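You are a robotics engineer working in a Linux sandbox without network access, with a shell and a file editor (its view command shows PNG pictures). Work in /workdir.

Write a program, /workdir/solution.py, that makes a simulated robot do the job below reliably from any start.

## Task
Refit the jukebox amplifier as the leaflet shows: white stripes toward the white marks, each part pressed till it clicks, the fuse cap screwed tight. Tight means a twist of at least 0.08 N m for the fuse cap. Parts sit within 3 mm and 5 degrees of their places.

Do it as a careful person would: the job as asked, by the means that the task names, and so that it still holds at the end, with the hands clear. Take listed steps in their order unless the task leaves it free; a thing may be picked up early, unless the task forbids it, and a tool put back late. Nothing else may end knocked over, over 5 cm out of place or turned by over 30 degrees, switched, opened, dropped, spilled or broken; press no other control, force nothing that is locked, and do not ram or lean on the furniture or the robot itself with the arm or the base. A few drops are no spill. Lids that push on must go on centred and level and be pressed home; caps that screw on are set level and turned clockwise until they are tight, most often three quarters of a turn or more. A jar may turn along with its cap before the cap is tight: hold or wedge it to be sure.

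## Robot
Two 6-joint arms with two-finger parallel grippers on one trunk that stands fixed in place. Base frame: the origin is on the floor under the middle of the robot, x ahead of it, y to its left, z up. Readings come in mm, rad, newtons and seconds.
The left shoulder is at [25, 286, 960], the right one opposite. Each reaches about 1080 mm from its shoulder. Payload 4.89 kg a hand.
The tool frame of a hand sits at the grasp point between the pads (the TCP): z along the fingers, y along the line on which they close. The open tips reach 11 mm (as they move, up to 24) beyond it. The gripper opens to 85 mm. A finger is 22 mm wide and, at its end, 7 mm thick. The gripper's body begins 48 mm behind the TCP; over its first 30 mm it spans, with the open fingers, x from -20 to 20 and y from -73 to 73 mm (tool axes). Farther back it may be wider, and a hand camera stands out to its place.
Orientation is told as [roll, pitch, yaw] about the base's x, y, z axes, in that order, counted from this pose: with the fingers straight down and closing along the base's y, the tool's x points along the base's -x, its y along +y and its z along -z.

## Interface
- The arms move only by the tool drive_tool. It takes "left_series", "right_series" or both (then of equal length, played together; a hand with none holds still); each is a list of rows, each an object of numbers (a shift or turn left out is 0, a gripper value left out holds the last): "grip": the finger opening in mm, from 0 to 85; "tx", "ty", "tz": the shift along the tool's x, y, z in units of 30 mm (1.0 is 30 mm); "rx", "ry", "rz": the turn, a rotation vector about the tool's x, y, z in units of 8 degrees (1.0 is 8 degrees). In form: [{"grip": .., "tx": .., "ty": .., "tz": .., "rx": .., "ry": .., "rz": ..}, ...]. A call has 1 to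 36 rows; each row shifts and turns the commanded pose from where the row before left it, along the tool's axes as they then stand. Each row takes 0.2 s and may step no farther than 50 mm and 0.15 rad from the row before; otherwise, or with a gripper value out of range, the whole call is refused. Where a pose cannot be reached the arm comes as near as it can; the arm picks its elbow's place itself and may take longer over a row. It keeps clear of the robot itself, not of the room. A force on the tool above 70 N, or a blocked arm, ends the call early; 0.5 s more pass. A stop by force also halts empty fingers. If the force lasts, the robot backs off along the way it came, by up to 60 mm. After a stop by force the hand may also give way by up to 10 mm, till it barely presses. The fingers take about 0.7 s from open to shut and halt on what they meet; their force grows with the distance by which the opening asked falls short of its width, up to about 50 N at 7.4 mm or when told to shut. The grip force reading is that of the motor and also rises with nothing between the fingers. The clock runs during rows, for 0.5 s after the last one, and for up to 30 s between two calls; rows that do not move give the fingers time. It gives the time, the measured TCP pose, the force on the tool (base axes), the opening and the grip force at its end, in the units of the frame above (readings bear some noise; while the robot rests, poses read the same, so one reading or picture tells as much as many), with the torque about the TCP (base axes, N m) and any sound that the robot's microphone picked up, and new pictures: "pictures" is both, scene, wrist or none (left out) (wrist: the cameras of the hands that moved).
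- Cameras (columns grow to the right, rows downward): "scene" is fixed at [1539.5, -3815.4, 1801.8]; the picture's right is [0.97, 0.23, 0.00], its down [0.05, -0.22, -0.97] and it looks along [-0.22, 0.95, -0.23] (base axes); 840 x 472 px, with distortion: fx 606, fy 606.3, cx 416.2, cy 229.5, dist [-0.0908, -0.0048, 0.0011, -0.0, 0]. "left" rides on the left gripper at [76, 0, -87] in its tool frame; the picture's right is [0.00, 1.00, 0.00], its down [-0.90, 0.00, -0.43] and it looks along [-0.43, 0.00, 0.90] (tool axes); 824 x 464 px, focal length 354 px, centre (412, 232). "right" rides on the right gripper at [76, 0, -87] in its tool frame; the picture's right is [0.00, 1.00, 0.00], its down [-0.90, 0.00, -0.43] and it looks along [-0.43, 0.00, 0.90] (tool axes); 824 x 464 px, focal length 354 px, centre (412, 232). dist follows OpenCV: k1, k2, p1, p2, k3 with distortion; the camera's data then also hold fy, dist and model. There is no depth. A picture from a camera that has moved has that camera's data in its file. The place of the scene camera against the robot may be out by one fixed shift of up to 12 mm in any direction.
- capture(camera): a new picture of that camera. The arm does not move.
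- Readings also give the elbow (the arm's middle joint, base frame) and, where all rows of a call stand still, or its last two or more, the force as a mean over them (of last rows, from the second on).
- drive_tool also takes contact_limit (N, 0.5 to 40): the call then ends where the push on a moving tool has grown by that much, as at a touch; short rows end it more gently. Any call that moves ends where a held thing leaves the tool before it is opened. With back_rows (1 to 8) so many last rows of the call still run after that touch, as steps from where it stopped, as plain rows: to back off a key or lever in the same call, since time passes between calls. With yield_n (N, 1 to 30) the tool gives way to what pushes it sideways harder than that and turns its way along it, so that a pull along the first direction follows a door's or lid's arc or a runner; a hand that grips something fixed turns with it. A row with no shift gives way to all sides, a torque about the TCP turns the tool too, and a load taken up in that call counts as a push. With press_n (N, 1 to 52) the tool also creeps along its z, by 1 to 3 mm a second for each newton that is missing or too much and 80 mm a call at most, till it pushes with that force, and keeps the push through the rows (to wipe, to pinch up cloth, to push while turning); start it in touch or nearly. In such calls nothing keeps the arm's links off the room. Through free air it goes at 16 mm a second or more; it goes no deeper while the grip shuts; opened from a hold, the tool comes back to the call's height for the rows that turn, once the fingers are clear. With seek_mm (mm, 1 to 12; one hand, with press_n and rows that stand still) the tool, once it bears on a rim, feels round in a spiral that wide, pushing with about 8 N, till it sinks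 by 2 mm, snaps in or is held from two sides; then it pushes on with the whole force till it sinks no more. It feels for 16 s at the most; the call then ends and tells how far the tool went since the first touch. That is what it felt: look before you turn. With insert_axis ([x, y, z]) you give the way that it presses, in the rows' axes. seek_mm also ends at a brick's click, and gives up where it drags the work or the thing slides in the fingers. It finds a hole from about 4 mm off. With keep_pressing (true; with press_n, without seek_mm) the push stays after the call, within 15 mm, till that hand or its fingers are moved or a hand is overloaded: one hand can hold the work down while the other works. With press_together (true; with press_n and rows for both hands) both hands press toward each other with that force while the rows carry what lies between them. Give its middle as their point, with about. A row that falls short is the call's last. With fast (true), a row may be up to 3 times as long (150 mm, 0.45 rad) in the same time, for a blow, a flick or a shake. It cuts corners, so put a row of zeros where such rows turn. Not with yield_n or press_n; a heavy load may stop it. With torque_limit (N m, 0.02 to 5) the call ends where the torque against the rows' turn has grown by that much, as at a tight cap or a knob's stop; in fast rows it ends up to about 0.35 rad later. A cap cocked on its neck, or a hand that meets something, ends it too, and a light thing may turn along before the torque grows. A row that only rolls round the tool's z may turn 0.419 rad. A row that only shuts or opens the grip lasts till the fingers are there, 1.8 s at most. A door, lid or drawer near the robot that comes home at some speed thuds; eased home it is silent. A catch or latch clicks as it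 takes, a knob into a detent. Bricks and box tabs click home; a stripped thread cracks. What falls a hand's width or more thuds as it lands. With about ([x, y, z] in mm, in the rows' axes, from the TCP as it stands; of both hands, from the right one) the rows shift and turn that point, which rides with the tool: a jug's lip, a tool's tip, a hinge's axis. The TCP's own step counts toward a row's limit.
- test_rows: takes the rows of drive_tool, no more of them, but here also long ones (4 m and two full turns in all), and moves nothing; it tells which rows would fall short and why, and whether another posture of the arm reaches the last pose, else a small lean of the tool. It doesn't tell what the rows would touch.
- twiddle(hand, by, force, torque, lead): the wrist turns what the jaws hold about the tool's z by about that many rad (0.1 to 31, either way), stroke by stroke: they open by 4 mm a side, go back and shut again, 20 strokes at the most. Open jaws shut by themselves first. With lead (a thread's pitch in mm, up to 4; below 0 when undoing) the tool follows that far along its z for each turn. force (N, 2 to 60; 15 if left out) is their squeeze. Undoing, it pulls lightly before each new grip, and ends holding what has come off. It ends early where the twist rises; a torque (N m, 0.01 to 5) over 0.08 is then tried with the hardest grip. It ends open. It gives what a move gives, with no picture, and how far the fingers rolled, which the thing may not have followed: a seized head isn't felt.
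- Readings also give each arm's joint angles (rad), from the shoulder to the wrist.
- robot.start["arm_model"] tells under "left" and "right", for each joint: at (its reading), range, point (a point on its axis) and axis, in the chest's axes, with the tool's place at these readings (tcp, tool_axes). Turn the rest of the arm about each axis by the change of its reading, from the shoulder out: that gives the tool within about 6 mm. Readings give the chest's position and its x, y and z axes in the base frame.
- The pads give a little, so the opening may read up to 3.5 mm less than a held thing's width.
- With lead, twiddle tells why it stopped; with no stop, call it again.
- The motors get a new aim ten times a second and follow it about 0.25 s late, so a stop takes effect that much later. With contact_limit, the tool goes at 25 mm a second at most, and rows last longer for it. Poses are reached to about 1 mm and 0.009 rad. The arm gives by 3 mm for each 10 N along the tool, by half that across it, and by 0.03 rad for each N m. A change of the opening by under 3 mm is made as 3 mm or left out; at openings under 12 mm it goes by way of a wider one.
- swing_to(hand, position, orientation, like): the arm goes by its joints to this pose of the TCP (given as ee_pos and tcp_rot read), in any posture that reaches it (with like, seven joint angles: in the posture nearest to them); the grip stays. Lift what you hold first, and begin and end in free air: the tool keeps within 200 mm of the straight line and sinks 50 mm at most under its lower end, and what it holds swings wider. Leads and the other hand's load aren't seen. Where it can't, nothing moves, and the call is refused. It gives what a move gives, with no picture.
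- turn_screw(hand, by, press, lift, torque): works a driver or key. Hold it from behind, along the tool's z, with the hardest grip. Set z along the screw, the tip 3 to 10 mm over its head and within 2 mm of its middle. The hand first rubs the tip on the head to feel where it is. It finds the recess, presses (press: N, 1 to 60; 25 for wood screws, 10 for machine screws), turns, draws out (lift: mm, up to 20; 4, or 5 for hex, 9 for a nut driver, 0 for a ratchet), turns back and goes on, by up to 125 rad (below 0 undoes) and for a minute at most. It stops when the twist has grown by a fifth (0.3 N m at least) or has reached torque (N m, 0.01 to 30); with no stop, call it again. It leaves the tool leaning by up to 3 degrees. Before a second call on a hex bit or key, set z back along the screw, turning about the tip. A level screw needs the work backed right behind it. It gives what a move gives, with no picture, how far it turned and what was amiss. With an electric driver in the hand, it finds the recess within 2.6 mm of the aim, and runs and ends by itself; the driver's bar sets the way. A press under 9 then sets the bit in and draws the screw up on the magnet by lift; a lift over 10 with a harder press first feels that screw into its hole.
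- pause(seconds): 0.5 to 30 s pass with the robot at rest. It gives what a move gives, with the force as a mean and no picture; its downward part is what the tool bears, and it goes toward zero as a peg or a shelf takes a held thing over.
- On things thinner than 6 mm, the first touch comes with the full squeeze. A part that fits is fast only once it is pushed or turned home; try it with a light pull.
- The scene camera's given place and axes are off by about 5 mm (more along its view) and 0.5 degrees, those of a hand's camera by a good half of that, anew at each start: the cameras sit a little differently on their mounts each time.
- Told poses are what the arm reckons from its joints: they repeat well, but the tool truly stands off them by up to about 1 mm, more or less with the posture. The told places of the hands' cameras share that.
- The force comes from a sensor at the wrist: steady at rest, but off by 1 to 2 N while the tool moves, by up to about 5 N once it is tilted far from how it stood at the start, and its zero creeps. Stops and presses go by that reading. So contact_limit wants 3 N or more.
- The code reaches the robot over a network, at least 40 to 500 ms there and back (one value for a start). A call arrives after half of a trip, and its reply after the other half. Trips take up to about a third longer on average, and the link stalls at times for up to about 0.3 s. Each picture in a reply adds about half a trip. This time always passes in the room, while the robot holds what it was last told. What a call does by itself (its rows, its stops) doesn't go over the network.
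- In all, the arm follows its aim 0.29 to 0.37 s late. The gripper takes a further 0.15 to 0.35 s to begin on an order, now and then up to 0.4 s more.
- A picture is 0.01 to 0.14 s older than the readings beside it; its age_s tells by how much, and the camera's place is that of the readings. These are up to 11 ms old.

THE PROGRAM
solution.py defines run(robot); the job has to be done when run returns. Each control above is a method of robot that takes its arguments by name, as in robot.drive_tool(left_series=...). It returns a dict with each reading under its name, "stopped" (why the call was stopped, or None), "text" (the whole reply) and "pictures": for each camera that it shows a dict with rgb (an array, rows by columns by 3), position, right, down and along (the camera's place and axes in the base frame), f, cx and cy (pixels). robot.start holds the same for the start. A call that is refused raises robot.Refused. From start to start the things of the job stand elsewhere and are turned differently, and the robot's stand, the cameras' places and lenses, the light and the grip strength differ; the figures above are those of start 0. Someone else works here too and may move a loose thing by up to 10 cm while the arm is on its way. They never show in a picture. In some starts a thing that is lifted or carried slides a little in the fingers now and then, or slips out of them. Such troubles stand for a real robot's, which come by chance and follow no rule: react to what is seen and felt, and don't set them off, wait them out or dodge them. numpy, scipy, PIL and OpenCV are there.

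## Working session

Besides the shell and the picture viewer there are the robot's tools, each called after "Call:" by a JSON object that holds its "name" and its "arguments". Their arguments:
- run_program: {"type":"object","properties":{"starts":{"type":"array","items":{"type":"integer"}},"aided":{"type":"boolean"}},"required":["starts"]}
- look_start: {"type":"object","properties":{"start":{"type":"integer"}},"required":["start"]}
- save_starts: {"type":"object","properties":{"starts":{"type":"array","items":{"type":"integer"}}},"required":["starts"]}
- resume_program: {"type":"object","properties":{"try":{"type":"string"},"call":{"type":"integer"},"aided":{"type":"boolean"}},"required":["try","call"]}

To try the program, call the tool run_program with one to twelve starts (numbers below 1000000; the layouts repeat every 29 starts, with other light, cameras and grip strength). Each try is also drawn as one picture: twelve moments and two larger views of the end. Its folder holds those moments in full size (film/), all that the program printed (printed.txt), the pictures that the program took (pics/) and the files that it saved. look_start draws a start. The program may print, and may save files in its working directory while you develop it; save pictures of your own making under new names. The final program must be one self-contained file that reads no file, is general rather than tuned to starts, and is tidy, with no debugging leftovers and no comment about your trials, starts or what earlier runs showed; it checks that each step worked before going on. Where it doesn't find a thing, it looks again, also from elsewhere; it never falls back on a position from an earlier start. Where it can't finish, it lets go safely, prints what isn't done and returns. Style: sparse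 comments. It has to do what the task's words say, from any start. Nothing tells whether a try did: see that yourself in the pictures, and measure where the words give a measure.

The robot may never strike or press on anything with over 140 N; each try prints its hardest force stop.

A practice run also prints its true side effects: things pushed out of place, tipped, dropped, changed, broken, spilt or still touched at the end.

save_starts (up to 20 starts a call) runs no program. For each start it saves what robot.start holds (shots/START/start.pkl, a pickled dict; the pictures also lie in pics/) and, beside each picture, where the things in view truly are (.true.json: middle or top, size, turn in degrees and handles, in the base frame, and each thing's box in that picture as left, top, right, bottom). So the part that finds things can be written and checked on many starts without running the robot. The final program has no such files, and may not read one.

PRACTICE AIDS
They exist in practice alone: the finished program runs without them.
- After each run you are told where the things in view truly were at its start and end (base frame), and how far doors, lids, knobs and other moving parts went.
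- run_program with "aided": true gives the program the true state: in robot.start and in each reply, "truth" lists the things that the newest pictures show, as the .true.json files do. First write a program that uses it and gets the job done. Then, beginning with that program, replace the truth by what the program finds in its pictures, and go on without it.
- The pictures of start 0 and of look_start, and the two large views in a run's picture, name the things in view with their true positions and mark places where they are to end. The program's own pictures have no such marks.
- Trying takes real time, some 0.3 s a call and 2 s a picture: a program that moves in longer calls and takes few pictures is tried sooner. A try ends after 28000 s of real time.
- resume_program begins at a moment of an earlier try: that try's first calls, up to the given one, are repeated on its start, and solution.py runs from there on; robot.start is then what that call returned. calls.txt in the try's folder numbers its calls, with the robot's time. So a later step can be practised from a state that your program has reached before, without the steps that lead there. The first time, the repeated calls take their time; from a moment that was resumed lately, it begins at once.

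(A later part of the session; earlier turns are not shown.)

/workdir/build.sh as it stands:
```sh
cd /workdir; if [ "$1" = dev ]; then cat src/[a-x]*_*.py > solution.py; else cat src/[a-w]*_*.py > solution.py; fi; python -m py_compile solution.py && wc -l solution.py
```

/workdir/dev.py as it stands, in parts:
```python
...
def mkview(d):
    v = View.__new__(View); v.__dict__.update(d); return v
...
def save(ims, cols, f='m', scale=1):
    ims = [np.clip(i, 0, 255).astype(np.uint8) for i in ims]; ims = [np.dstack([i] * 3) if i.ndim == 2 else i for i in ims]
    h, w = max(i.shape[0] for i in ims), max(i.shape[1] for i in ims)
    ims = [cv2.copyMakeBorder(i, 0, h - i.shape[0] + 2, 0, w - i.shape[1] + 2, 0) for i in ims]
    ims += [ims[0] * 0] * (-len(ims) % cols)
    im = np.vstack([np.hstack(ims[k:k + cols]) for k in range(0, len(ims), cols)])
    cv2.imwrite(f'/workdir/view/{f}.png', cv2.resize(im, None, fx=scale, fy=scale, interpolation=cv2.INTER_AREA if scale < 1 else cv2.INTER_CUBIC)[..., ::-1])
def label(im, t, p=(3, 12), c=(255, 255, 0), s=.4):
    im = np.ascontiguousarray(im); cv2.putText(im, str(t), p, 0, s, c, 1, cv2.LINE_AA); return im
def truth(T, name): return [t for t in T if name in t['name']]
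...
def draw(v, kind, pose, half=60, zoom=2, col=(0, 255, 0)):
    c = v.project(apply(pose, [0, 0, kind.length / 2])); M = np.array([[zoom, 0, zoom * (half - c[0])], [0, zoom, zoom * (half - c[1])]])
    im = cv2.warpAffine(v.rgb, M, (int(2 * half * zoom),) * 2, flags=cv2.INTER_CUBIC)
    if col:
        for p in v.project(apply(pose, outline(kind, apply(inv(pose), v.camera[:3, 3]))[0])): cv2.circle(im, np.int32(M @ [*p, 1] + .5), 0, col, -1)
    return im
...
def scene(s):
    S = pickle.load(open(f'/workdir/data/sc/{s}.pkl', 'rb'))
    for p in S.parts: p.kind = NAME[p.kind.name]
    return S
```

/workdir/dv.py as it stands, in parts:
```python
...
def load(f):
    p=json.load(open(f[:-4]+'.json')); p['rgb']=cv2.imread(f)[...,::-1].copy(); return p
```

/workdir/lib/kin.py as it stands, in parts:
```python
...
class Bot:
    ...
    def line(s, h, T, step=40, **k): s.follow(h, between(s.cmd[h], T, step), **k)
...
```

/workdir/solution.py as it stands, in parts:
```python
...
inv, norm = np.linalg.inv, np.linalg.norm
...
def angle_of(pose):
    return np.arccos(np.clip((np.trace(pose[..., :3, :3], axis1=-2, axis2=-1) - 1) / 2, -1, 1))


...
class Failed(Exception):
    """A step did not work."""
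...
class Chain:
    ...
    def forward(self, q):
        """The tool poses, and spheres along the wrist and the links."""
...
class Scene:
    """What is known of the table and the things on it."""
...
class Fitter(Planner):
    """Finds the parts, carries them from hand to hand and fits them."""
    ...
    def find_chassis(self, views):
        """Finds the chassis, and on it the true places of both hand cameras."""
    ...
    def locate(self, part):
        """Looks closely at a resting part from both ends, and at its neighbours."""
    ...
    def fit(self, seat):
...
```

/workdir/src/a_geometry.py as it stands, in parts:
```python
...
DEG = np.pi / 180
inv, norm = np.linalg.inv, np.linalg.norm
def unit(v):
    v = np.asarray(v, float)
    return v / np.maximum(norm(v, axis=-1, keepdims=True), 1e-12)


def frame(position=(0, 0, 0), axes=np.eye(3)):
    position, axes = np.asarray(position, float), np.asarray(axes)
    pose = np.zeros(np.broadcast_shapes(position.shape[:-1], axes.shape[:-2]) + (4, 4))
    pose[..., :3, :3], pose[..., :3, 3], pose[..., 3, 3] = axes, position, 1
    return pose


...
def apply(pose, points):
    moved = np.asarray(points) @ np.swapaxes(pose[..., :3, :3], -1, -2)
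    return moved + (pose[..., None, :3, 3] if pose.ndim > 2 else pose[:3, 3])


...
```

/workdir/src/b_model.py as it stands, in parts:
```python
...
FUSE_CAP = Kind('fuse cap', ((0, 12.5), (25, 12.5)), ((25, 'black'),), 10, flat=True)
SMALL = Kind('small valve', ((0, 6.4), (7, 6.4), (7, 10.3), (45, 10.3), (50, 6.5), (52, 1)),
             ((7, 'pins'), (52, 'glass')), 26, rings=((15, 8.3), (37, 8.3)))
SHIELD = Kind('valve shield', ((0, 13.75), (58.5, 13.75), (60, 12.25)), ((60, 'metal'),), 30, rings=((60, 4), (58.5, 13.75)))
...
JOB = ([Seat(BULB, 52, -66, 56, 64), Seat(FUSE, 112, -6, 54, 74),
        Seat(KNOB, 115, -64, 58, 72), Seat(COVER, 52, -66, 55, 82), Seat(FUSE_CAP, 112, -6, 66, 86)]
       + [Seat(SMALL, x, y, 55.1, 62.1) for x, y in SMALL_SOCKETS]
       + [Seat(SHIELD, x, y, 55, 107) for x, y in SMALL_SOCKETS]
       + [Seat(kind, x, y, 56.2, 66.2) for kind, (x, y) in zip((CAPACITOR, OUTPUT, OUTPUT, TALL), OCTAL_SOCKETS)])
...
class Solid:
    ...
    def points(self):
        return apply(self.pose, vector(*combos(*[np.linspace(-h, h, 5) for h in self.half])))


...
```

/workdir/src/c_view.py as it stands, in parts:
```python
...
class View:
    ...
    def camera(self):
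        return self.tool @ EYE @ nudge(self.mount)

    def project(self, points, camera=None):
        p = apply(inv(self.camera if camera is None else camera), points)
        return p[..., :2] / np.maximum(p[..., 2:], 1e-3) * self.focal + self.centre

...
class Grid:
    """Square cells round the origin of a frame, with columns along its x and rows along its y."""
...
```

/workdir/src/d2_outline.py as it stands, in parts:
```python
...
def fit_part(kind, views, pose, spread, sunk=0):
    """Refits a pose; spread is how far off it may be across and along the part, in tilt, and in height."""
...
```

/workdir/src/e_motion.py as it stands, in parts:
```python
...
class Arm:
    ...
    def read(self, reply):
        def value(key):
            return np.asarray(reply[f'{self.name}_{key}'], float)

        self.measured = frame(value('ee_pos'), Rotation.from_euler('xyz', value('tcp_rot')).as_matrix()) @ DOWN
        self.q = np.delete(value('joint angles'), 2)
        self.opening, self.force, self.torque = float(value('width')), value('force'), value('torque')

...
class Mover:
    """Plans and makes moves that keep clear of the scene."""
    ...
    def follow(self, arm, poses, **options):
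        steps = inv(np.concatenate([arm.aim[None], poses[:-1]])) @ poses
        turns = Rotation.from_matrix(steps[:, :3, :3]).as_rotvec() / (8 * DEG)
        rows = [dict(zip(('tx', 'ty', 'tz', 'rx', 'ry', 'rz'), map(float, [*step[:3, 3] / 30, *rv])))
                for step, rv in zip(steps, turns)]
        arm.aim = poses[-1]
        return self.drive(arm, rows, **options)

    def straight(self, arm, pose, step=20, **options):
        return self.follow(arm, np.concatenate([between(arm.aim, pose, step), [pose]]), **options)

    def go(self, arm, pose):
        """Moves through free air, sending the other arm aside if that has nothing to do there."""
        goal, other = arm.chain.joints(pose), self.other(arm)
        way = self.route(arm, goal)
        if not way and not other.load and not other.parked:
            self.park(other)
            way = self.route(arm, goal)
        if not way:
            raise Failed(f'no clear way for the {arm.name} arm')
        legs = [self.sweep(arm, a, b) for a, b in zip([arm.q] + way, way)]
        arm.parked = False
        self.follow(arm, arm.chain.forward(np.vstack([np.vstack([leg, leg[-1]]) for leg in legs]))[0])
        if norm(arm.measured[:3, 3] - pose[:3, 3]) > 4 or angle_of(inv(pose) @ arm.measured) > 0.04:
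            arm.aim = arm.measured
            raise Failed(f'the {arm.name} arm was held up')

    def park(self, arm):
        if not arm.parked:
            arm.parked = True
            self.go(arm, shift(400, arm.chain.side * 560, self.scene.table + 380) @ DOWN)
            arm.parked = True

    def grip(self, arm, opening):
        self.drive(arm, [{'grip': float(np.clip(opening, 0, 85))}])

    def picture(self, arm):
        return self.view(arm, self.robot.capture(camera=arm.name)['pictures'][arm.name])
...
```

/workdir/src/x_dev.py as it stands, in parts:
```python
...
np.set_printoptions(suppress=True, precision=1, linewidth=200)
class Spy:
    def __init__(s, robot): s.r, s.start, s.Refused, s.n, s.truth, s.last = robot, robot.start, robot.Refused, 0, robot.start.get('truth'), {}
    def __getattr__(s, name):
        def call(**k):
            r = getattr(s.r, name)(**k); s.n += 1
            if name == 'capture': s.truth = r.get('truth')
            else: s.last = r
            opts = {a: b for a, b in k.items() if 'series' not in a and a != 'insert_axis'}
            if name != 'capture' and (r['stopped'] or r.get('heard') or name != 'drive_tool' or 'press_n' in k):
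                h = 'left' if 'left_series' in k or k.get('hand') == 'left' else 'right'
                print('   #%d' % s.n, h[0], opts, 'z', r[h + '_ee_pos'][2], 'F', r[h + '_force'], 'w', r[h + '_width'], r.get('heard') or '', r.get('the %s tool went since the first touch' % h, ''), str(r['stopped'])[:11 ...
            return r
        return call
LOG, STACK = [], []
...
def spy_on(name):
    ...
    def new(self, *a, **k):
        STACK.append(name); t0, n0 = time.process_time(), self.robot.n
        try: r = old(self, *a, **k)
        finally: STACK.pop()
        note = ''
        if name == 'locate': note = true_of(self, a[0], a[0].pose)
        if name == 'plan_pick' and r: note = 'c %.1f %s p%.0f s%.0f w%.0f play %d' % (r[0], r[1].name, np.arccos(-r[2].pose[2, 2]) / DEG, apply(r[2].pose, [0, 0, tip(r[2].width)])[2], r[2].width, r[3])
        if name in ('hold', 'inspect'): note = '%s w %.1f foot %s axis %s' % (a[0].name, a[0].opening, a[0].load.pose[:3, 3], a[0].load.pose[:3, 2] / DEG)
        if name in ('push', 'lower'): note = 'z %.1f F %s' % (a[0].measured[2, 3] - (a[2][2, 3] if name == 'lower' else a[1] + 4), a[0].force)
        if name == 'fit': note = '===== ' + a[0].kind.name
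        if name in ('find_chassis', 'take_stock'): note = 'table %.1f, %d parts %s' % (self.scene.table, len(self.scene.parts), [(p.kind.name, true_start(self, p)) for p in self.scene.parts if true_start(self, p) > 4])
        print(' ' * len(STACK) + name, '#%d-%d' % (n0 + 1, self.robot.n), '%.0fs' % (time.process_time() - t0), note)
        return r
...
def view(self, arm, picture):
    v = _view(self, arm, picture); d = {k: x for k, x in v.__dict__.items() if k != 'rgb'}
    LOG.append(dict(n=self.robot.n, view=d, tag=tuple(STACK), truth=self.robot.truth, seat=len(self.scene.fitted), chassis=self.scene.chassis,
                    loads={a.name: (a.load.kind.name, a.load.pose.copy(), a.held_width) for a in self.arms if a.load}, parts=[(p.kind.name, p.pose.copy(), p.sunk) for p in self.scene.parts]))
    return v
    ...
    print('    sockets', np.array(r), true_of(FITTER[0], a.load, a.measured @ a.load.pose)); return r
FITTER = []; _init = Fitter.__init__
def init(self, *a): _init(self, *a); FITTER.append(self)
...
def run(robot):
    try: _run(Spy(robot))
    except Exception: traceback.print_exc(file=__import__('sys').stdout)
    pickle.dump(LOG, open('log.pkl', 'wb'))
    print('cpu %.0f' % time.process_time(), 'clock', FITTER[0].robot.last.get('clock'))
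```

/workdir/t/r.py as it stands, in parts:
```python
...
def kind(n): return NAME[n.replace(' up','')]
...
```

```bash
cd /workdir; head -95 runs/022_start0/printed.txt | sed 's/stopped in row//; s/the force on the tool changed by as much as was asked.*/touch/' | cut -c1-200; ls runs/022_start0
```

```text
find_chassis #1-42 24s table 730.2, 15 parts []
 locate #43-46 0s err [ 0.6  0.2 -0.1] tilt 91/90 yaw -75/-77.0
 plan_pick #47-46 0s c 1.9 right p90 s2 w10 play 16
 hold #51-51 0s right w 10.4 foot [-2.7  0.  20. ] axis [57.3 -0.   0.1]
    fit_held 0.69 moved [ 0.5  0.3 -0.7] err [0.3 0.3 0. ] tilt 46/45 yaw 119/-68.0
  hold #60-60 0s left w 10.4 foot [ 1.6 -0.  41.7] axis [ -0.1   0.  -57.3]
 hand_over #53-62 0s 
    fit_held 0.70 moved [-0.4 -0.1 -0.5] err [-0.3  0.3  1.1] tilt 41/41 yaw -97/73.0
 inspect #63-72 0s left w 10.4 foot [ 1.2 -0.  41.3] axis [ -0.2  -0.1 -57.3]
    sockets [ 0.7 -0.3] err [ 0.1 -0.5  1.4] tilt 0/0 yaw -125/46.0
   #77 l {'contact_limit': 3.5} z 829.7 F [0.3, 0.3, 1.5] w 10.4    8 (left hand): touch
 lower #73-77 0s z 2.2 F [0.3 0.3 1.5]
   #81 l {} z 826.9 F [-8.2, 4.4, 33.3] w 10.4 snap  None
 push #78-84 0s z -0.6 F [0.3 1.6 7. ]
fit #43-86 2s ===== pilot bulb
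 locate #87-91 0s err [-0.4 -0.2  0.1] tilt 0/0 yaw -45/-45.0
 plan_pick #92-91 0s c 0.5 right p0 s22 w6 play 16
 hold #96-96 0s right w 6.4 foot [-0.7  0.  45.8] axis [  0.   -0.  -57.3]
    fit_held 0.79 moved [-0.7 -0.   0. ] err [ 0.8 -0.  -0.4] tilt 47/47 yaw -101/-104.0
 inspect #98-106 1s right w 6.0 foot [-1.6 -0.  45.8] axis [  0.7  -0.  -57.3]
    sockets [0.1 0.2] err [-0.5  0.3 -0.1] tilt 0/0 yaw -95/-100.0
   #111 r {'contact_limit': 3.5} z 848.4 F [0.9, 0.2, -0.5] w 6.0    6 (right hand): touch
   #112 r {'press_n': 12, 'seek_mm': 4} z 829.9 F [-0.4, -1.1, 0.5] w 6.0  [2.3, 0.5, -0.1]  5 (right hand): it sank and bears again, or is held from two sides; the commanded pose is now t
 lower #107-112 0s z -0.1 F [-0.4 -1.1  0.5]
fit #87-114 1s ===== fuse
 locate #115-119 0s err [ 0.5  0.7 -1.5] tilt 0/0 yaw -45/-2.0
 plan_pick #120-119 0s c 0.1 right p0 s5 w30 play 16
 hold #124-124 0s right w 29.6 foot [ 0.2 -0.  28.8] axis [  0.3   0.  -57.3]
    fit_held 0.49 moved [ 0.7  0.1 -1.4] err [-0.1 -0.6 -0.3] tilt 46/46 yaw 86/129.0
 inspect #126-134 0s right w 28.8 foot [ 0.9  0.1 27.3] axis [  0.1  -0.2 -57.3]
    sockets [-0.  -0.4] err [-0.  -0.2 -0.4] tilt 0/0 yaw 85/141.0
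   #139 r {'contact_limit': 3.5} z 826.3 F [0.4, -0.9, 0.2] w 28.8    7 (right hand): touch
   #140 r {'press_n': 12, 'seek_mm': 4} z 816.0 F [0.0, -1.8, 1.7] w 28.8  [0.2, -0.3, -10.4]  5 (right hand): it sank and bears again, or is held from two sides; the commanded pose is now t
 lower #135-140 0s z 0.5 F [ 0.  -1.8  1.7]
   #143 r {} z 814.7 F [-9.8, -5.0, 27.2] w 28.8 snap  None
 push #141-146 0s z -0.9 F [-4.6 -2.6  8.4]
fit #115-148 2s ===== volume knob
 locate #149-153 0s err [ 0.1 -0.1  0.2] tilt 89/90 yaw -46/-46.0
 plan_pick #154-153 0s c 0.5 left p105 s3 w22 play 16
 hold #158-158 0s left w 22.4 foot [ 2.8  0.  19.5] axis [-55.3  -0.   14.8]
    fit_held 0.84 moved [-0.7  0.1 -0.1] err [0.6 0.  0.4] tilt 71/71 yaw -102/79.0
  hold #167-167 0s right w 21.6 foot [-0.5  0.  42.5] axis [  0.1  -0.  -57.3]
 hand_over #160-169 0s 
    fit_held 0.87 moved [-0.4  0.   0.1] err [ 0.3  0.1 -0.2] tilt 51/51 yaw -103/82.0
 inspect #170-178 1s right w 21.6 foot [-0.9  0.  42.6] axis [  0.2   0.1 -57.3]
    sockets [0.3 0. ] err [0.3 0.3 0.3] tilt 0/1 yaw -55/130.0
   #183 r {'contact_limit': 3.5} z 828.9 F [-0.6, -0.9, 0.7] w 21.6    14 (right hand): touch
 lower #179-183 0s z 1.1 F [-0.6 -0.9  0.7]
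   #186 r {} z 827.1 F [-6.9, -1.5, 25.9] w 21.6 snap  None
 push #184-189 0s z -1.0 F [-2.2  0.6  5.7]
fit #149-191 2s ===== lamp cover
 locate #192-196 0s err [0.8 0.7 0.1] tilt 1/0 yaw -45/22.0
 plan_pick #197-196 0s c 0.1 left p0 s11 w25 play 16
 hold #201-201 0s left w 24.8 foot [ 0.8  0.  34.3] axis [  0.1  -0.  -57.3]
    fit_held 0.67 moved [-0.2  0.  -0.3] err [ 0.8  0.2 -0.4] tilt 46/46 yaw 30/78.0
 inspect #203-211 0s left w 24.4 foot [ 0.4  0.  34. ] axis [  0.9   0.1 -57.3]
    sockets [-0.1  0.7] err [ 0.3 -0.2  0.3] tilt 0/0 yaw 45/107.0
   #216 l {'contact_limit': 3.5} z 834.7 F [0.1, -0.3, 0.7] w 24.4    10 (left hand): touch
 lower #212-216 0s z 4.6 F [ 0.1 -0.3  0.7]
   #219 l {'hand': 'left', 'by': 12, 'force': 20, 'torque': 0.2, 'lead': 1.5} z 831.6 F [-0.3, 0.4, 0.4] w 36.8   None
   #220 l {'hand': 'left', 'by': 12, 'force': 20, 'torque': 0.2, 'lead': 1.5} z 829.9 F [-0.1, 0.5, 0.0] w 36.4   the twist at the wrist rose to the torque asked for
 screw #218-220 0s 
fit #192-221 1s ===== fuse cap
 locate #222-226 0s err [ 0.5 -1.5 -0.6] tilt 90/90 yaw -110/83.0
 plan_pick #227-226 0s c 0.5 right p105 s14 w21 play 16
 hold #231-231 0s right w 20.8 foot [-11.5   0.   14.3] axis [55.4 -0.  14.6]
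    fit_held 0.63 moved [ 0.8  0.4 -0.1] err [-0.3 -1.5 -1.4] tilt 54/126 yaw -155/-157.0
  hold #240-240 0s left w 20.4 foot [ 0.1  0.  53.3] axis [ -0.1  -0.  -57.3]
 hand_over #233-242 0s 
    fit_held 0.49 moved [ 0.3 -0.  -2.3] err [0.  0.5 0.1] tilt 78/102 yaw -11/-12.0
 inspect #243-251 1s left w 20.4 foot [ 0.3 -0.  51. ] axis [  0.   -0.  -57.3]
    sockets [ 0.4 -0.2] err [ 0.5 -0.2  0.9] tilt 0/180 yaw -40/-41.0
   #256 l {'contact_limit': 3.5} z 840.4 F [-0.3, 0.2, 1.2] w 20.4    7 (left hand): touch
   #257 l {'press_n': 12, 'seek_mm': 4} z 840.3 F [-0.3, 0.0, 1.0] w 20.4  [-1.9, 1.1, -0.2]  5 (left hand): it sank and bears again, or is held from two sides; the commanded pose is now th
 lower #252-257 0s z 4.1 F [-0.3  0.   1. ]
 push #258-264 0s z -4.8 F [-3.3  1.6  9.3]
   #269 l {'contact_limit': 4} z 865.6 F [-0.3, 0.1, 1.4] w 0.0    7 (left hand): touch
   #273 l {} z 867.7 F [-0.9, 0.6, 7.3] w 0.0    4 (left hand): the force on the tool passed its limit at 166 N (the readings are from after the
  push #270-273 0s z 8.0 F [-0.9  0.6  7.3]
small valve: it does not click home
small valve: the right arm was held up
small valve: the left arm was held up
 take_stock #290-302 17s table 730.2, 10 parts []
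 locate #303-307 0s err [ 0.1  1.9 -0.3] tilt 90/90 yaw 59/-33.0
 plan_pick #308-307 0s c 0.5 left p105 s14 w21 play 16
 hold #312-312 0s left w 20.8 foot [-13.8  -0.   15.7] axis [55.3  0.  15. ]
    fit_held 0.55 moved [-0.3  0.1  0.4] err [-0.7  2.  -1.9] tilt 55/127 yaw 59/-107.0
  hold #321-321 0s right w 20.4 foot [ 1.   0.  55.8] axis [  0.1  -0.  -57.3]
 hand_over #314-323 0s 
    fit_held 0.47 moved [-0.3 -0.  -1.4] err [-0.1  1.1 -0.6] tilt 63/116 yaw -145/52.0
 inspect #324-332 1s right w 20.4 foot [-0.  -0.1 54.3] axis [  1.6   0.3 -57.3]
    sockets [0.1 0. ] err [ 0.4  0.  -0.8] tilt 0/179 yaw -105/84.0
   #337 r {'contact_limit': 3.5} z 844.2 F [-0.4, -1.3, 1.3] w 20.4    7 (right hand): touch
   #338 r {'press_n': 12, 'seek_mm': 4} z 842.0 F [2.8, 3.4, 6.7] w 20.4  [2.7, -1.4, -2.3] None
 lower #333-338 0s z 2.4 F [2.8 3.4 6.7]
calls.txt
film
film.png
log.pkl
pics
printed.txt
solution.py
```

```bash
cd /workdir && cat >> dev.py <<'EOF'
def runlog(r):
    d = glob.glob(f'/workdir/runs/{r}')[0]; L = pickle.load(open(d + '/log.pkl', 'rb')); return d, L
def lview(d, l):
    v = mkview(l['view']); v.rgb = cv2.imread(d + '/pics/%03d_%s.png' % (l['n'] + 1 if l['n'] else 0, v.hand))[..., ::-1].copy(); return v
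EOF
cat > t/f.py <<'EOF'
from dev import *
d,L=runlog('022_start0'); ims=[]
for l in L:
    if l['seat']==5 and l['n']<334 and l['tag'][-1] in('locate','hand_over','inspect'):
        v=lview(d,l)
        if l['loads']: h,(k,p,w)=list(l['loads'].items())[0]; pose=v.tools[h]@p
        else: pose=min([p for k,p,_ in l['parts'] if k=='small valve'],key=lambda p:norm(v.project(p[:3,3])-[412,170]))
        ims.append(label(draw(v,SMALL,pose,75,2,None),'%d %s'%(l['n'],l['tag'][-1])))
save(ims[:12],5)
EOF
./py t/f.py
```

```text
[ WARN:0@0.382] global loadsave.cpp:275 findDecoder imread_('/workdir/runs/022_start0/pics/225_right.png'): can't open/read file: check file path/integrity
Traceback (most recent call last):
  File "/workdir/t/f.py", line 5, in <module>
    v=lview(d,l)
  File "/workdir/dev.py", line 47, in lview
    v = mkview(l['view']); v.rgb = cv2.imread(d + '/pics/%03d_%s.png' % (l['n'] + 1 if l['n'] else 0, v.hand))[..., ::-1].copy(); return v
                                   ~~~~~~~~~~~~~~~~~~~~~~~~~~~~~~~~~~~~~~~~~~~~~~~~~~~~~~~~~~~~~~~~~~~~~~~~~~~^^^^^^^^^^^
TypeError: 'NoneType' object is not subscriptable
```

View /workdir/view/m.png

```text
The path /workdir/view/m.png does not exist. Please provide a valid path.
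```

```bash
cd /workdir && ls runs/022_start0/pics | grep png | tr '\n' ' '; ls runs/022_start0/pics | tail -5; du -sh runs/022_start0; ls runs/022_start0/film
```

```text
000_left.png 000_right.png 000_scene.png 004_left.png 006_left.png 009_left.png 011_left.png 015_right.png 018_right.png 020_right.png 023_right.png 027_left.png 030_left.png 033_left.png 035_left.png 039_left.png 044_right.png 046_right.png 049_right.png 051_right.png 055_right.png 058_right.png 060_right.png 064_right.png 073_right.png 074_left.png 087_right.png 090_right.png 091_left.png 095_left.png 112_right.png 115_right.png 118_right.png 127_left.png 129_left.png 130_right.png 134_right.png 144_right.png 147_right.png 150_right.png 159_left.png 161_left.png 162_right.png 166_right.png 182_left.png 185_left.png 188_left.png 196_left.png 197_right.png 208_left.png 210_left.png 211_right.png 214_right.png 229_left.png 232_left.png 235_left.png 244_right.png 246_right.png 247_left.png 250_left.png 263_right.png 265_right.png 268_right.png 276_right.png 277_left.png 287_right.png 290_right.png 291_left.png 294_left.png 319_left.png 321_left.png 323_left.png 329_left.png 331_left.png 334_left.png 336_left.png 338_left.png 340_left.png 344_right.png 346_right.png 349_left.png 351_left.png 354_left.png 362_left.png 363_right.png 373_left.png 375_left.png 376_right.png 380_right.png 403_left.png 405_left.png 409_right.png 411_right.png 413_right.png 415_right.png 419_left.png 421_left.png 415_right.png
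419_left.json
419_left.png
421_left.json
421_left.png
59M	runs/022_start0
00_0s.png
01_27s.png
02_76s.png
03_126s.png
04_164s.png
05_209s.png
06_304s.png
07_378s.png
08_471s.png
09_632s.png
10_876s.png
11_995s.png
```

```bash
cd /workdir && python - <<'EOF'
s=open('dev.py').read(); s=s[:s.index('def runlog')]+'''def runlog(r):
    d = glob.glob(f'/workdir/runs/{r}')[0]; L = pickle.load(open(d + '/log.pkl', 'rb'))
    F = [f for f in sorted(glob.glob(d + '/pics/*.png'), key=lambda f: (int(os.path.basename(f).split('_')[0]), f)) if 'scene' not in f]
    for l, f in zip(L, F): l['file'] = f
    return d, L
def lview(l):
    v = mkview(l['view']); assert v.hand in l['file']; v.rgb = cv2.imread(l['file'])[..., ::-1].copy(); return v
'''
open('dev.py','w').write(s)
EOF
sed -i 's/lview(d,l)/lview(l)/' t/f.py; ./py t/f.py
```

```text
(no output)
```

View /workdir/view/m.png

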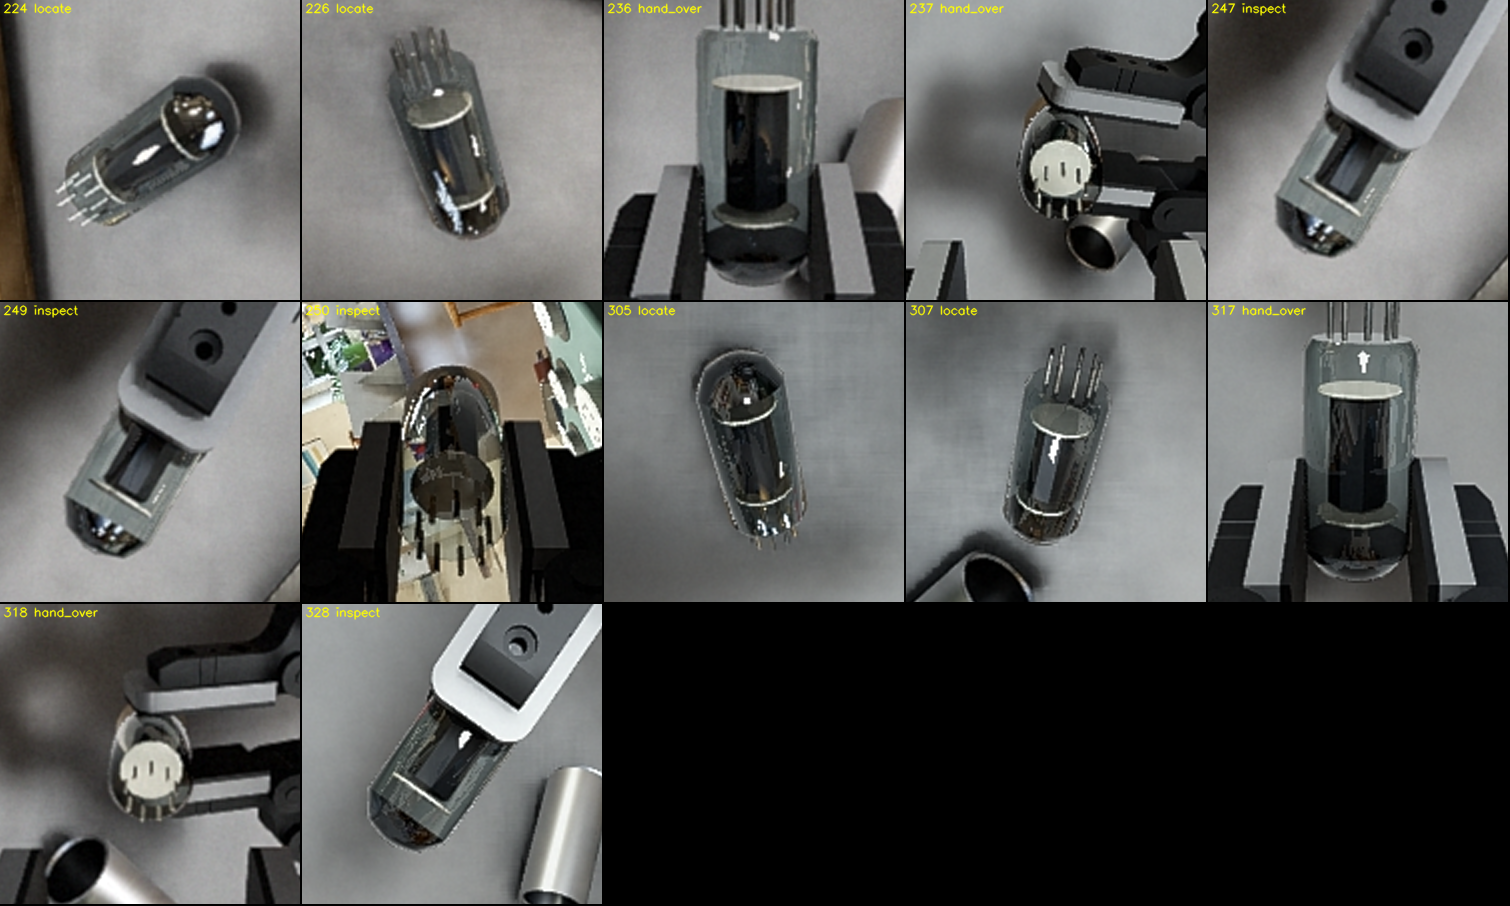

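```bash
cd /workdir && grep -h -o "stopped in row.*" runs/0{0,1}*/printed.txt | sed 's/[0-9.]\+/N/g; s/left/H/g; s/right/H/g' | sort | uniq -c | sort -rn | cut -c1-420; sed -n 268,292p runs/022_start0/calls.txt | tr '\n' ';'
```

```text
     14 stopped in row N (H hand): it sank and bears again, or is held from two sides; the commanded pose is now the measured one
      6 stopped in row N (H hand): the torque grew by the amount asked; the commanded pose is now the measured one
      3 stopped in row N (H hand): the force on the tool passed its limit at N N (the readings are from after the stop); the commanded pose is now the measured one
      1 stopped in row N (H hand)', 'truth', 'pictures'])
268 711.1 s drive_tool;269 713.2 s drive_tool;270 715.0 s drive_tool;271 716.7 s drive_tool;272 718.5 s drive_tool;273 720.3 s drive_tool;274 721.8 s drive_tool;275 725.5 s drive_tool;276 727.9 s drive_tool;277 728.1 s capture;278 730.6 s drive_tool;279 730.9 s capture;280 733.8 s drive_tool;281 734.1 s capture;282 739.4 s drive_tool;283 744.7 s drive_tool;284 751.8 s drive_tool;285 756.8 s drive_tool;286 757.1 s capture;287 759.6 s drive_tool;288 759.8 s capture;289 762.9 s drive_tool;290 767.0 s drive_tool;291 767.3 s capture;292 769.8 s drive_tool;
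```

```bash
cd /workdir && cat > t/f.py <<'EOF'
from dev import *
d,L=runlog('022_start0'); ims=[]
for l in L:
    if l['n'] in (247,249,328,224,226,305,307):
        v=lview(l)
        if l['loads']: h,(k,p,w)=list(l['loads'].items())[0]; pose=v.tools[h]@p
        else: pose=min([p for k,p,_ in l['parts'] if k=='small valve'],key=lambda p:norm(v.project(p[:3,3])-[412,170]))
        t=min(truth(l['truth'],'small'),key=lambda t:norm(t['centre']-apply(pose,[0,0,26])))
        pose=fit_part(SMALL,[v],pose,(1,.02,1))[0] if 0 else pose
        ax=pose[:3,2]; c=np.array(t['centre']); e=unit(v.camera[:3,3]-c); y=unit(np.cross(e,ax)); 
        g=Grid(frame(c,np.column_stack([ax,y,np.cross(ax,y)])),32,16,0.125); im=np.ascontiguousarray(v.read(v.rgb,g.points()))
        for z in range(-30,31,5): cv2.line(im,(int((z+32)*8),0),(int((z+32)*8),14 if z%10 else 28),(255,255,0))
        ims.append(label(im,'%d %s %.0f'%(l['n'],t['size'],np.arcsin(e@ax)/DEG),(3,250),(255,0,0)))
save(ims,3)
EOF
./py t/f.py
```

```text
(no output)
```

View /workdir/view/m.png

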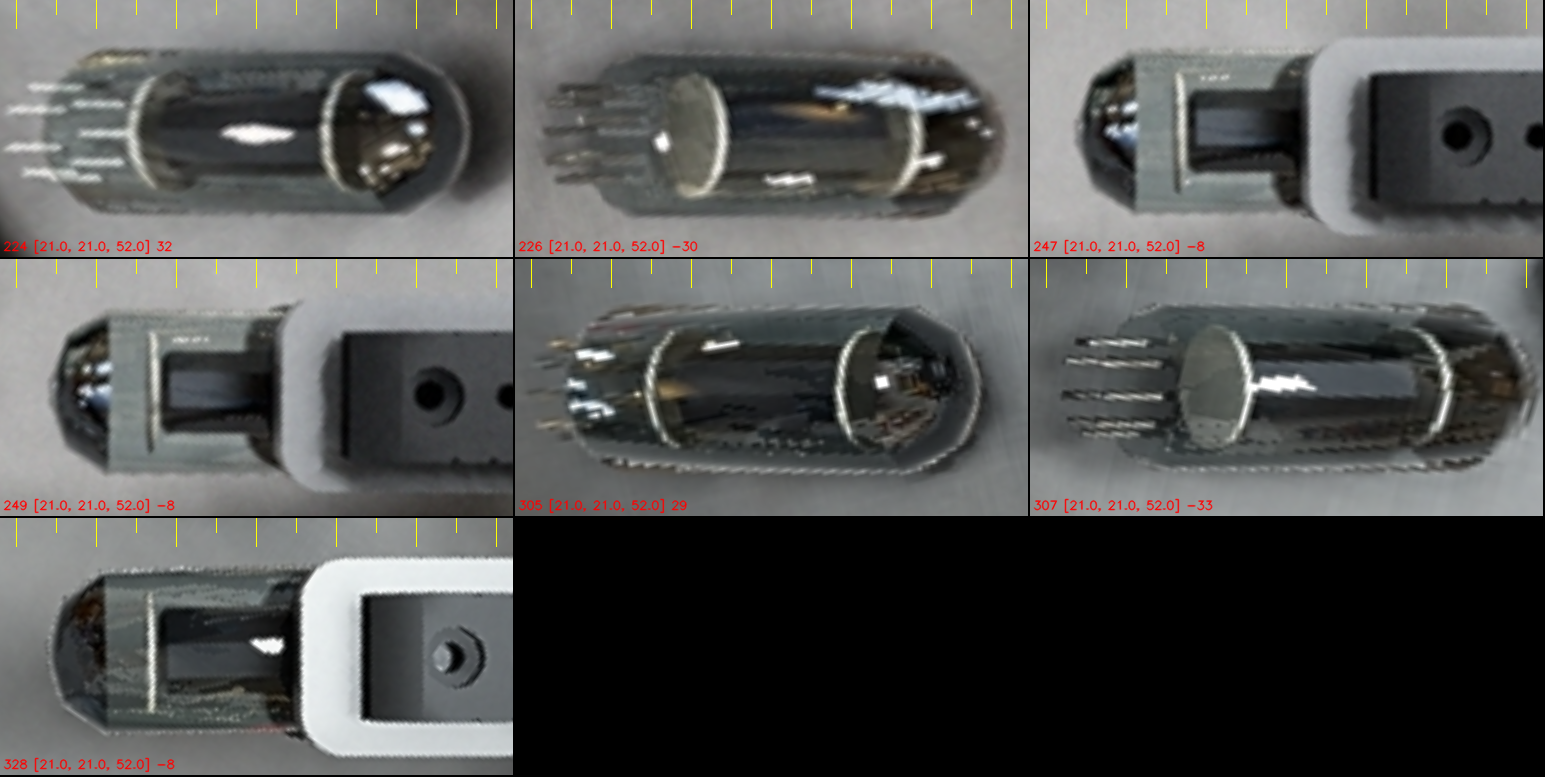

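```bash
cd /workdir && python - <<'EOF'
p='src/b_model.py'; s=open(p).read()
s=s.replace("((0, 6.4), (7, 6.4), (7, 10.3), (45, 10.3), (50, 6.5), (52, 1))","((0, 6.4), (7, 6.4), (7, 10.3), (44.5, 10.3), (50.3, 6), (52, 1))").replace("rings=((15, 8.3), (37, 8.3))","rings=((15.5, 7.9), (39, 7.9), (44.5, 10.2))")
open(p,'w').write(s)
p='src/e_motion.py'; s=open(p).read()
a=s.index("        arm.parked = False\n        self.follow"); b=s.index("    def park(self")
s=s[:a]+'''        arm.parked = False
        self.settle(arm)
        self.follow(arm, arm.chain.forward(np.vstack([np.vstack([leg, leg[-1]]) for leg in legs]))[0])
        if self.settle(arm):
            if norm(arm.measured[:3, 3] - pose[:3, 3]) > 15:
                raise Failed(f'the {arm.name} arm was held up')
            self.straight(arm, pose)

    def settle(self, arm):
        """In free air the hand is where it was sent: mends the reckoning of that, and tells whether it had to."""
        astray = norm(arm.measured[:3, 3] - arm.aim[:3, 3]) > 2 or angle_of(inv(arm.aim) @ arm.measured) > 0.025
        if astray:
            arm.aim = arm.measured
        return astray

'''+s[b:]
s=s.replace("        self.follow(arm, arm.chain.forward(np.vstack([np.vstack([leg, leg[-1]]) for leg in legs]))[0])\n        if self.settle(arm):","        done = self.follow(arm, arm.chain.forward(np.vstack([np.vstack([leg, leg[-1]]) for leg in legs]))[0])\n        if self.settle(arm) or not done:")
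open(p,'w').write(s)
p='src/x_dev.py'; s=open(p).read()
s=s.replace("class Spy:","""_out = open('trace.txt', 'w'); _print = print
def print(*a): _print(*a, file=_out, flush=True)
SEEN = set()
def short(t):
    t = str(t); key = ''.join(c for c in t if c.isalpha()).replace('left', '').replace('right', '')
    if key in SEEN: return t[t.find(':') + 1:][:45] if ':' in t else t[:45]
    SEEN.add(key); return t
class Spy:""").replace("str(r['stopped'])[:110]","short(r['stopped'])").replace("traceback.print_exc(file=__import__('sys').stdout)","print(traceback.format_exc()); _print('CRASH', traceback.format_exc()[-200:])")
s=s.replace("FITTER = [];","""_settle = Mover.settle
def settle(self, arm):
    d = arm.measured[:3, 3] - arm.aim[:3, 3]; a = angle_of(inv(arm.aim) @ arm.measured); r = _settle(self, arm)
    if r: print('   #%d ASTRAY' % self.robot.n, arm.name, d, '%.3f' % a, 'q', arm.q.round(2).tolist(), self.robot.last.get('text', '')[-200:] if norm(d) > 15 else '')
    return r
Mover.settle = settle
FITTER = [];""")
s=s.replace("if name == 'fit': note = '===== ' + a[0].kind.name","if name == 'fit': note = '===== ' + a[0].kind.name; pickle.dump(LOG, open('log.pkl', 'wb'))")
s=s.replace("    print('cpu %.0f'","    _print('fitted', len(FITTER[0].scene.fitted)); print('cpu %.0f'")
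open(p,'w').write(s)
EOF
bash build.sh dev; cat >> solution.py <<'EOF'
def _run(robot):
    f = Fitter(robot, Scene())
    f.find_chassis([f.view(arm, robot.start['pictures'][arm.name]) for arm in f.arms])
    for p in list(f.scene.parts):
        if not p.kind.keyed:
            try: f.locate(p)
            except Failed as e: print(p.kind.name, e)
    for seat in JOB[-4:]:
        try: f.fit(seat)
        except Failed as e: print(e); break
EOF
```

```text
1874 solution.py
```

Call:
{"name": "run_program", "arguments": {"starts": [1,2,4,5,6,8,10,11,14,19,23,28], "aided": true}}

```text
start 1: the program did not end by itself; ended at 108 s after 42 calls; force stops 0; side effects: none; picture: runs/023_start1/film.png
truly, at the start (base frame, mm): amplifier chassis middle [748.0, -22.0, 787.0], turned -42.0 degrees; cartridge fuse middle [807.0, -304.0, 750.0], turned -45.0 degrees; small valve middle [1004.0, -224.0, 740.0], turned -31.0 degrees; valve shield middle [553.0, 197.0, 744.0], turned 94.0 degrees; small valve middle [957.0, -196.0, 740.0], turned -42.0 degrees; valve shield middle [546.0, -199.0, 744.0], turned 36.0 degrees; small valve middle [712.0, -237.0, 740.0], turned -10.0 degrees; valve shield middle [545.0, -67.0, 744.0], turned 26.0 degrees; capacitor middle [844.0, -442.0, 747.0], turned 23.0 degrees; tall valve middle [674.0, -183.0, 750.0], turned -143.0 degrees; output valve middle [688.0, -360.0, 746.0], turned -141.0 degrees; output valve middle [707.0, -306.0, 746.0], turned -122.0 degrees; fuse cap middle [487.0, 60.0, 742.0], turned -64.0 degrees; pilot bulb middle [933.0, -449.0, 735.0], turned -30.0 degrees; lamp cover middle [361.0, -54.0, 741.0], turned 55.0 degrees; volume knob middle [603.0, -120.0, 740.0], turned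 -84.0 degrees
truly, at the end (base frame, mm): amplifier chassis middle [748.0, -22.0, 787.0], turned -42.0 degrees; cartridge fuse middle [807.0, -304.0, 750.0], turned -45.0 degrees; small valve middle [1004.0, -224.0, 740.0], turned -31.0 degrees; valve shield middle [553.0, 197.0, 744.0], turned 94.0 degrees; small valve middle [957.0, -196.0, 740.0], turned -42.0 degrees; valve shield middle [546.0, -199.0, 744.0], turned 36.0 degrees; small valve middle [712.0, -237.0, 740.0], turned -10.0 degrees; valve shield middle [545.0, -67.0, 744.0], turned 26.0 degrees; capacitor middle [844.0, -442.0, 747.0], turned 23.0 degrees; tall valve middle [674.0, -183.0, 750.0], turned -143.0 degrees; output valve middle [688.0, -360.0, 746.0], turned -141.0 degrees; output valve middle [707.0, -306.0, 746.0], turned -122.0 degrees; fuse cap middle [487.0, 60.0, 742.0], turned -64.0 degrees; pilot bulb middle [933.0, -449.0, 735.0], turned -30.0 degrees; lamp cover middle [361.0, -54.0, 741.0], turned 55.0 degrees; volume knob middle [603.0, -120.0, 740.0], turned -84.0 degrees

start 2: the simulator could not run this start; take another

start 4: the simulator could not run this start; take another

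start 5: the simulator could not run this start; take another

start 6: the simulator could not run this start; take another

start 8: the simulator could not run this start; take another

start 10: the simulator could not run this start; take another

start 11: the simulator could not run this start; take another

start 14: the simulator could not run this start; take another

start 19: the program ran to its end; ended at 745 s after 331 calls; force stops 0; side effects: none; picture: runs/023_start19/film.png
truly, at the start (base frame, mm): amplifier chassis middle [808.0, -23.0, 787.0], turned -48.0 degrees; cartridge fuse middle [828.0, -301.0, 750.0], turned -45.0 degrees; small valve middle [812.0, -336.0, 740.0], turned -146.0 degrees; valve shield middle [705.0, 170.0, 744.0], turned 14.0 degrees; small valve middle [705.0, -146.0, 740.0], turned -76.0 degrees; valve shield middle [564.0, -64.0, 744.0], turned 56.0 degrees; small valve middle [910.0, -465.0, 740.0], turned 116.0 degrees; valve shield middle [555.0, 26.0, 744.0], turned -129.0 degrees; capacitor middle [1045.0, -148.0, 747.0], turned 132.0 degrees; tall valve middle [1016.0, -200.0, 750.0], turned 80.0 degrees; output valve middle [737.0, -306.0, 746.0], turned 56.0 degrees; output valve middle [624.0, -221.0, 746.0], turned 80.0 degrees; fuse cap middle [656.0, -101.0, 742.0], turned 24.0 degrees; lamp cover middle [462.0, -52.0, 741.0], turned 128.0 degrees; volume knob middle [549.0, 129.0, 740.0], turned -98.0 degrees; valve block middle [911.0, -296.0, 739.0], turned -45.0 degrees
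truly, at the end (base frame, mm): amplifier chassis middle [808.0, -23.0, 787.0], turned -48.0 degrees; small valve middle [812.0, -336.0, 740.0], turned -146.0 degrees; valve shield middle [705.0, 170.0, 744.0], turned 14.0 degrees; small valve middle [705.0, -146.0, 740.0], turned -76.0 degrees; valve shield middle [564.0, -64.0, 744.0], turned 56.0 degrees; small valve middle [910.0, -465.0, 740.0], turned 116.0 degrees; valve shield middle [555.0, 26.0, 744.0], turned -129.0 degrees; capacitor middle [860.0, 22.0, 825.0], turned -53.0 degrees; tall valve middle [738.0, 55.0, 839.0], turned -47.0 degrees; output valve middle [831.0, -49.0, 830.0], turned -51.0 degrees; output valve middle [785.0, 3.0, 830.0], turned -50.0 degrees; fuse cap middle [656.0, -101.0, 742.0], turned 24.0 degrees; lamp cover middle [462.0, -52.0, 741.0], turned 128.0 degrees; volume knob middle [549.0, 129.0, 740.0], turned -98.0 degrees; amplifier leaflet middle [946.0, 151.0, 863.0], turned -44.0 degrees; valve block middle [911.0, -296.0, 739.0], turned -45.0 degrees
fitted 4

start 23: the simulator could not run this start; take another

start 28: the program ran to its end; ended at 666 s after 244 calls; force stops 0; side effects: none; picture: runs/023_start28/film.png
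truly, at the start (base frame, mm): amplifier chassis middle [775.0, 86.0, 787.0], turned -50.0 degrees; cartridge fuse middle [798.0, -194.0, 750.0], turned -47.0 degrees; small valve middle [570.0, -36.0, 740.0], turned 67.0 degrees; valve shield middle [684.0, -58.0, 744.0], turned 46.0 degrees; small valve middle [998.0, -163.0, 740.0], turned 11.0 degrees; valve shield middle [547.0, 87.0, 744.0], turned -65.0 degrees; small valve middle [738.0, -107.0, 740.0], turned -99.0 degrees; valve shield middle [415.0, 82.0, 744.0], turned 16.0 degrees; capacitor middle [623.0, -90.0, 747.0], turned -135.0 degrees; tall valve middle [726.0, -260.0, 750.0], turned 99.0 degrees; output valve middle [878.0, -100.0, 782.0], turned -2.0 degrees; output valve middle [996.0, -34.0, 746.0], turned 28.0 degrees; fuse cap middle [582.0, 353.0, 742.0], turned -146.0 degrees; pilot bulb middle [779.0, -341.0, 735.0], turned 112.0 degrees; lamp cover middle [577.0, 220.0, 741.0], turned 97.0 degrees; volume knob middle [579.0, -140.0, 740.0], turned 152.0 degrees
truly, at the end (base frame, mm): amplifier chassis middle [775.0, 86.0, 787.0], turned -50.0 degrees; cartridge fuse middle [798.0, -194.0, 750.0], turned -47.0 degrees; small valve middle [570.0, -36.0, 740.0], turned 67.0 degrees; valve shield middle [684.0, -58.0, 744.0], turned 46.0 degrees; small valve middle [998.0, -163.0, 740.0], turned 11.0 degrees; valve shield middle [547.0, 87.0, 744.0], turned -65.0 degrees; small valve middle [738.0, -107.0, 740.0], turned -99.0 degrees; valve shield middle [415.0, 82.0, 744.0], turned 16.0 degrees; capacitor middle [826.0, 129.0, 825.0], turned 58.0 degrees; tall valve middle [726.0, -260.0, 750.0], turned 99.0 degrees; output valve middle [878.0, -100.0, 782.0], turned -2.0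 degrees; output valve middle [996.0, -34.0, 746.0], turned 28.0 degrees; pilot bulb middle [779.0, -341.0, 735.0], turned 112.0 degrees; volume knob middle [579.0, -140.0, 740.0], turned 152.0 degrees; round dog treat middle [909.0, -400.0, 736.0], turned -45.0 degrees; round dog treat middle [962.0, -431.0, 736.0], turned -45.0 degrees
fitted 0
```

```bash
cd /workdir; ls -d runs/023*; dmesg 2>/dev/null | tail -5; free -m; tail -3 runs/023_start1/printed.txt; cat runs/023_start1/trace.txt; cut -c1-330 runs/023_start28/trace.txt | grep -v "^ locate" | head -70
```

```text
runs/023_start1
runs/023_start10
runs/023_start11
runs/023_start14
runs/023_start19
runs/023_start2
runs/023_start23
runs/023_start28
runs/023_start4
runs/023_start5
runs/023_start6
runs/023_start8
               total        used        free      shared  buff/cache   available
Mem:            3984         308        3623          13         273        3676
Swap:              0           0           0
find_chassis #1-42 67s table 730.1, 15 parts [('valve shield', 5)]
locate #43-46 0s err [-0.4 -0.1 -1.2] tilt 0/0 yaw -50/152.0
locate #47-51 0s err [-0.3 -0.4 -0. ] tilt 91/90 yaw -77/97.0
locate #52-55 0s err [ 1.9 -0.6  0.3] tilt 0/0 yaw -50/-146.0
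locate #56-60 0s err [-0.4 -1.1 -0.6] tilt 90/90 yaw -115/67.0
locate #61-65 0s err [ 0.1 -0.1  0. ] tilt 89/90 yaw 119/16.0
locate #66-70 1s err [-4.3 -0.8 -0.6] tilt 90/90 yaw 93/46.0
locate #71-75 0s err [ 0.3 -0.1 -0.1] tilt 88/90 yaw -160/-65.0
locate #76-80 0s err [-0.1 -0.9  0.2] tilt 90/90 yaw -71/112.0
locate #81-84 0s err [ 0.4  1.  -0.8] tilt 90/90 yaw 91/-99.0
locate #85-88 0s err [-0.1 -1.1  0.1] tilt 90/90 yaw 99/11.0
locate #89-92 0s err [-0.   0.7 -0.4] tilt 1/0 yaw -47/-47.0
 plan_pick #97-96 1s c 0.1 right p120 s37 w34 play 16
 hold #101-101 0s right w 34.5 foot [-30.3   0.    0.6] axis [49.6 -0.  28.8]
   #103 ASTRAY right [1.2 1.3 1.1] 0.004 q [0.8, 0.9, 1.62, 3.44, 1.7, 2.66] 
    fit_held 0.80 moved [ 0.9  0.2 -1.2] err [ 0.6  0.5 -0.6] tilt 74/72 yaw 5/148.0
  hold #111-111 0s left w 34.1 foot [ 1.4  0.  74.1] axis [ -0.   -0.  -57.3]
 hand_over #103-113 0s 
   #113 ASTRAY left [ 1.7 -1.5  0. ] 0.004 q [-0.32, 0.74, 1.61, 1.18, 0.79, -2.26] 
    fit_held 0.64 moved [-2.8  0.1  1. ] err [ 0.6 -0.1 -0.4] tilt 66/66 yaw 165/-64.0
 inspect #114-128 1s left w 33.5 foot [-2.4  0.2 75.2] axis [  1.5  -0.2 -57.3]
    sockets [ 0.1 -0.2] err [ 0.4 -0.1  0.3] tilt 0/0 yaw -140/58.0
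   #133 l {'contact_limit': 3.5} z 869.8 F [-0.1, 0.2, -0.9] w 33.5   stopped in row 6 (left hand): the force on the tool changed by as much as was asked; the commanded pose now lies on the row's line, as far along as the tool got
   #134 l {'press_n': 12, 'seek_mm': 4} z 865.7 F [4.7, 5.8, 6.3] w 33.5  [-3.6, -2.1, -3.7] None
 lower #129-134 0s z 4.2 F [4.7 5.8 6.3]
 push #135-142 0s z -4.8 F [3.  4.1 8.1]
   #147 l {'contact_limit': 4} z 890.4 F [-1.2, 0.1, 1.6] w 0.0    the force on the tool changed by as much as 
  push #148-157 0s z 2.1 F [ 5.5  3.6 11.3]
capacitor: it does not click home
   #168 ASTRAY left [-1.4 -0.4 -1.9] 0.003 q [-0.77, -0.36, 1.95, 1.59, 1.57, -0.76] 
   #174 ASTRAY right [ 1.  -1.8 -0.9] 0.006 q [-0.2, 0.7, 0.98, 1.85, 1.34, 2.18] 
 take_stock #159-176 20s table 730.1, 14 parts []
capacitor: none is in sight
   #177 ASTRAY right [-1.2  2.5 -0.3] 0.010 q [-0.76, -0.37, 1.95, 1.59, 1.58, -0.75] 
   #188 ASTRAY right [-0.3  1.8  2.7] 0.005 q [0.18, 0.76, 1.01, 2.18, 1.35, 2.57] 
 take_stock #177-194 21s table 730.1, 14 parts [('valve shield', 6), ('fuse cap', 5)]
capacitor: none is in sight
   #195 ASTRAY right [ 1.  -1.8 -2.1] 0.005 q [-0.77, -0.36, 1.95, 1.6, 1.57, -0.77] 
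   #204 ASTRAY right [ 0.5 -0.1  2.1] 0.002 q [0.4, 0.48, 1.28, 1.82, 1.49, 2.76] 
 take_stock #195-212 21s table 730.1, 14 parts [('valve shield', 5)]
capacitor: none is in sight
 take_stock #213-228 22s table 730.1, 14 parts []
capacitor: none is in sight
 take_stock #229-244 20s table 730.1, 14 parts [('valve shield', 5), ('fuse cap', 5)]
capacitor: none is in sight
the capacitor could not be fitted
cpu 179 clock 665.6
```

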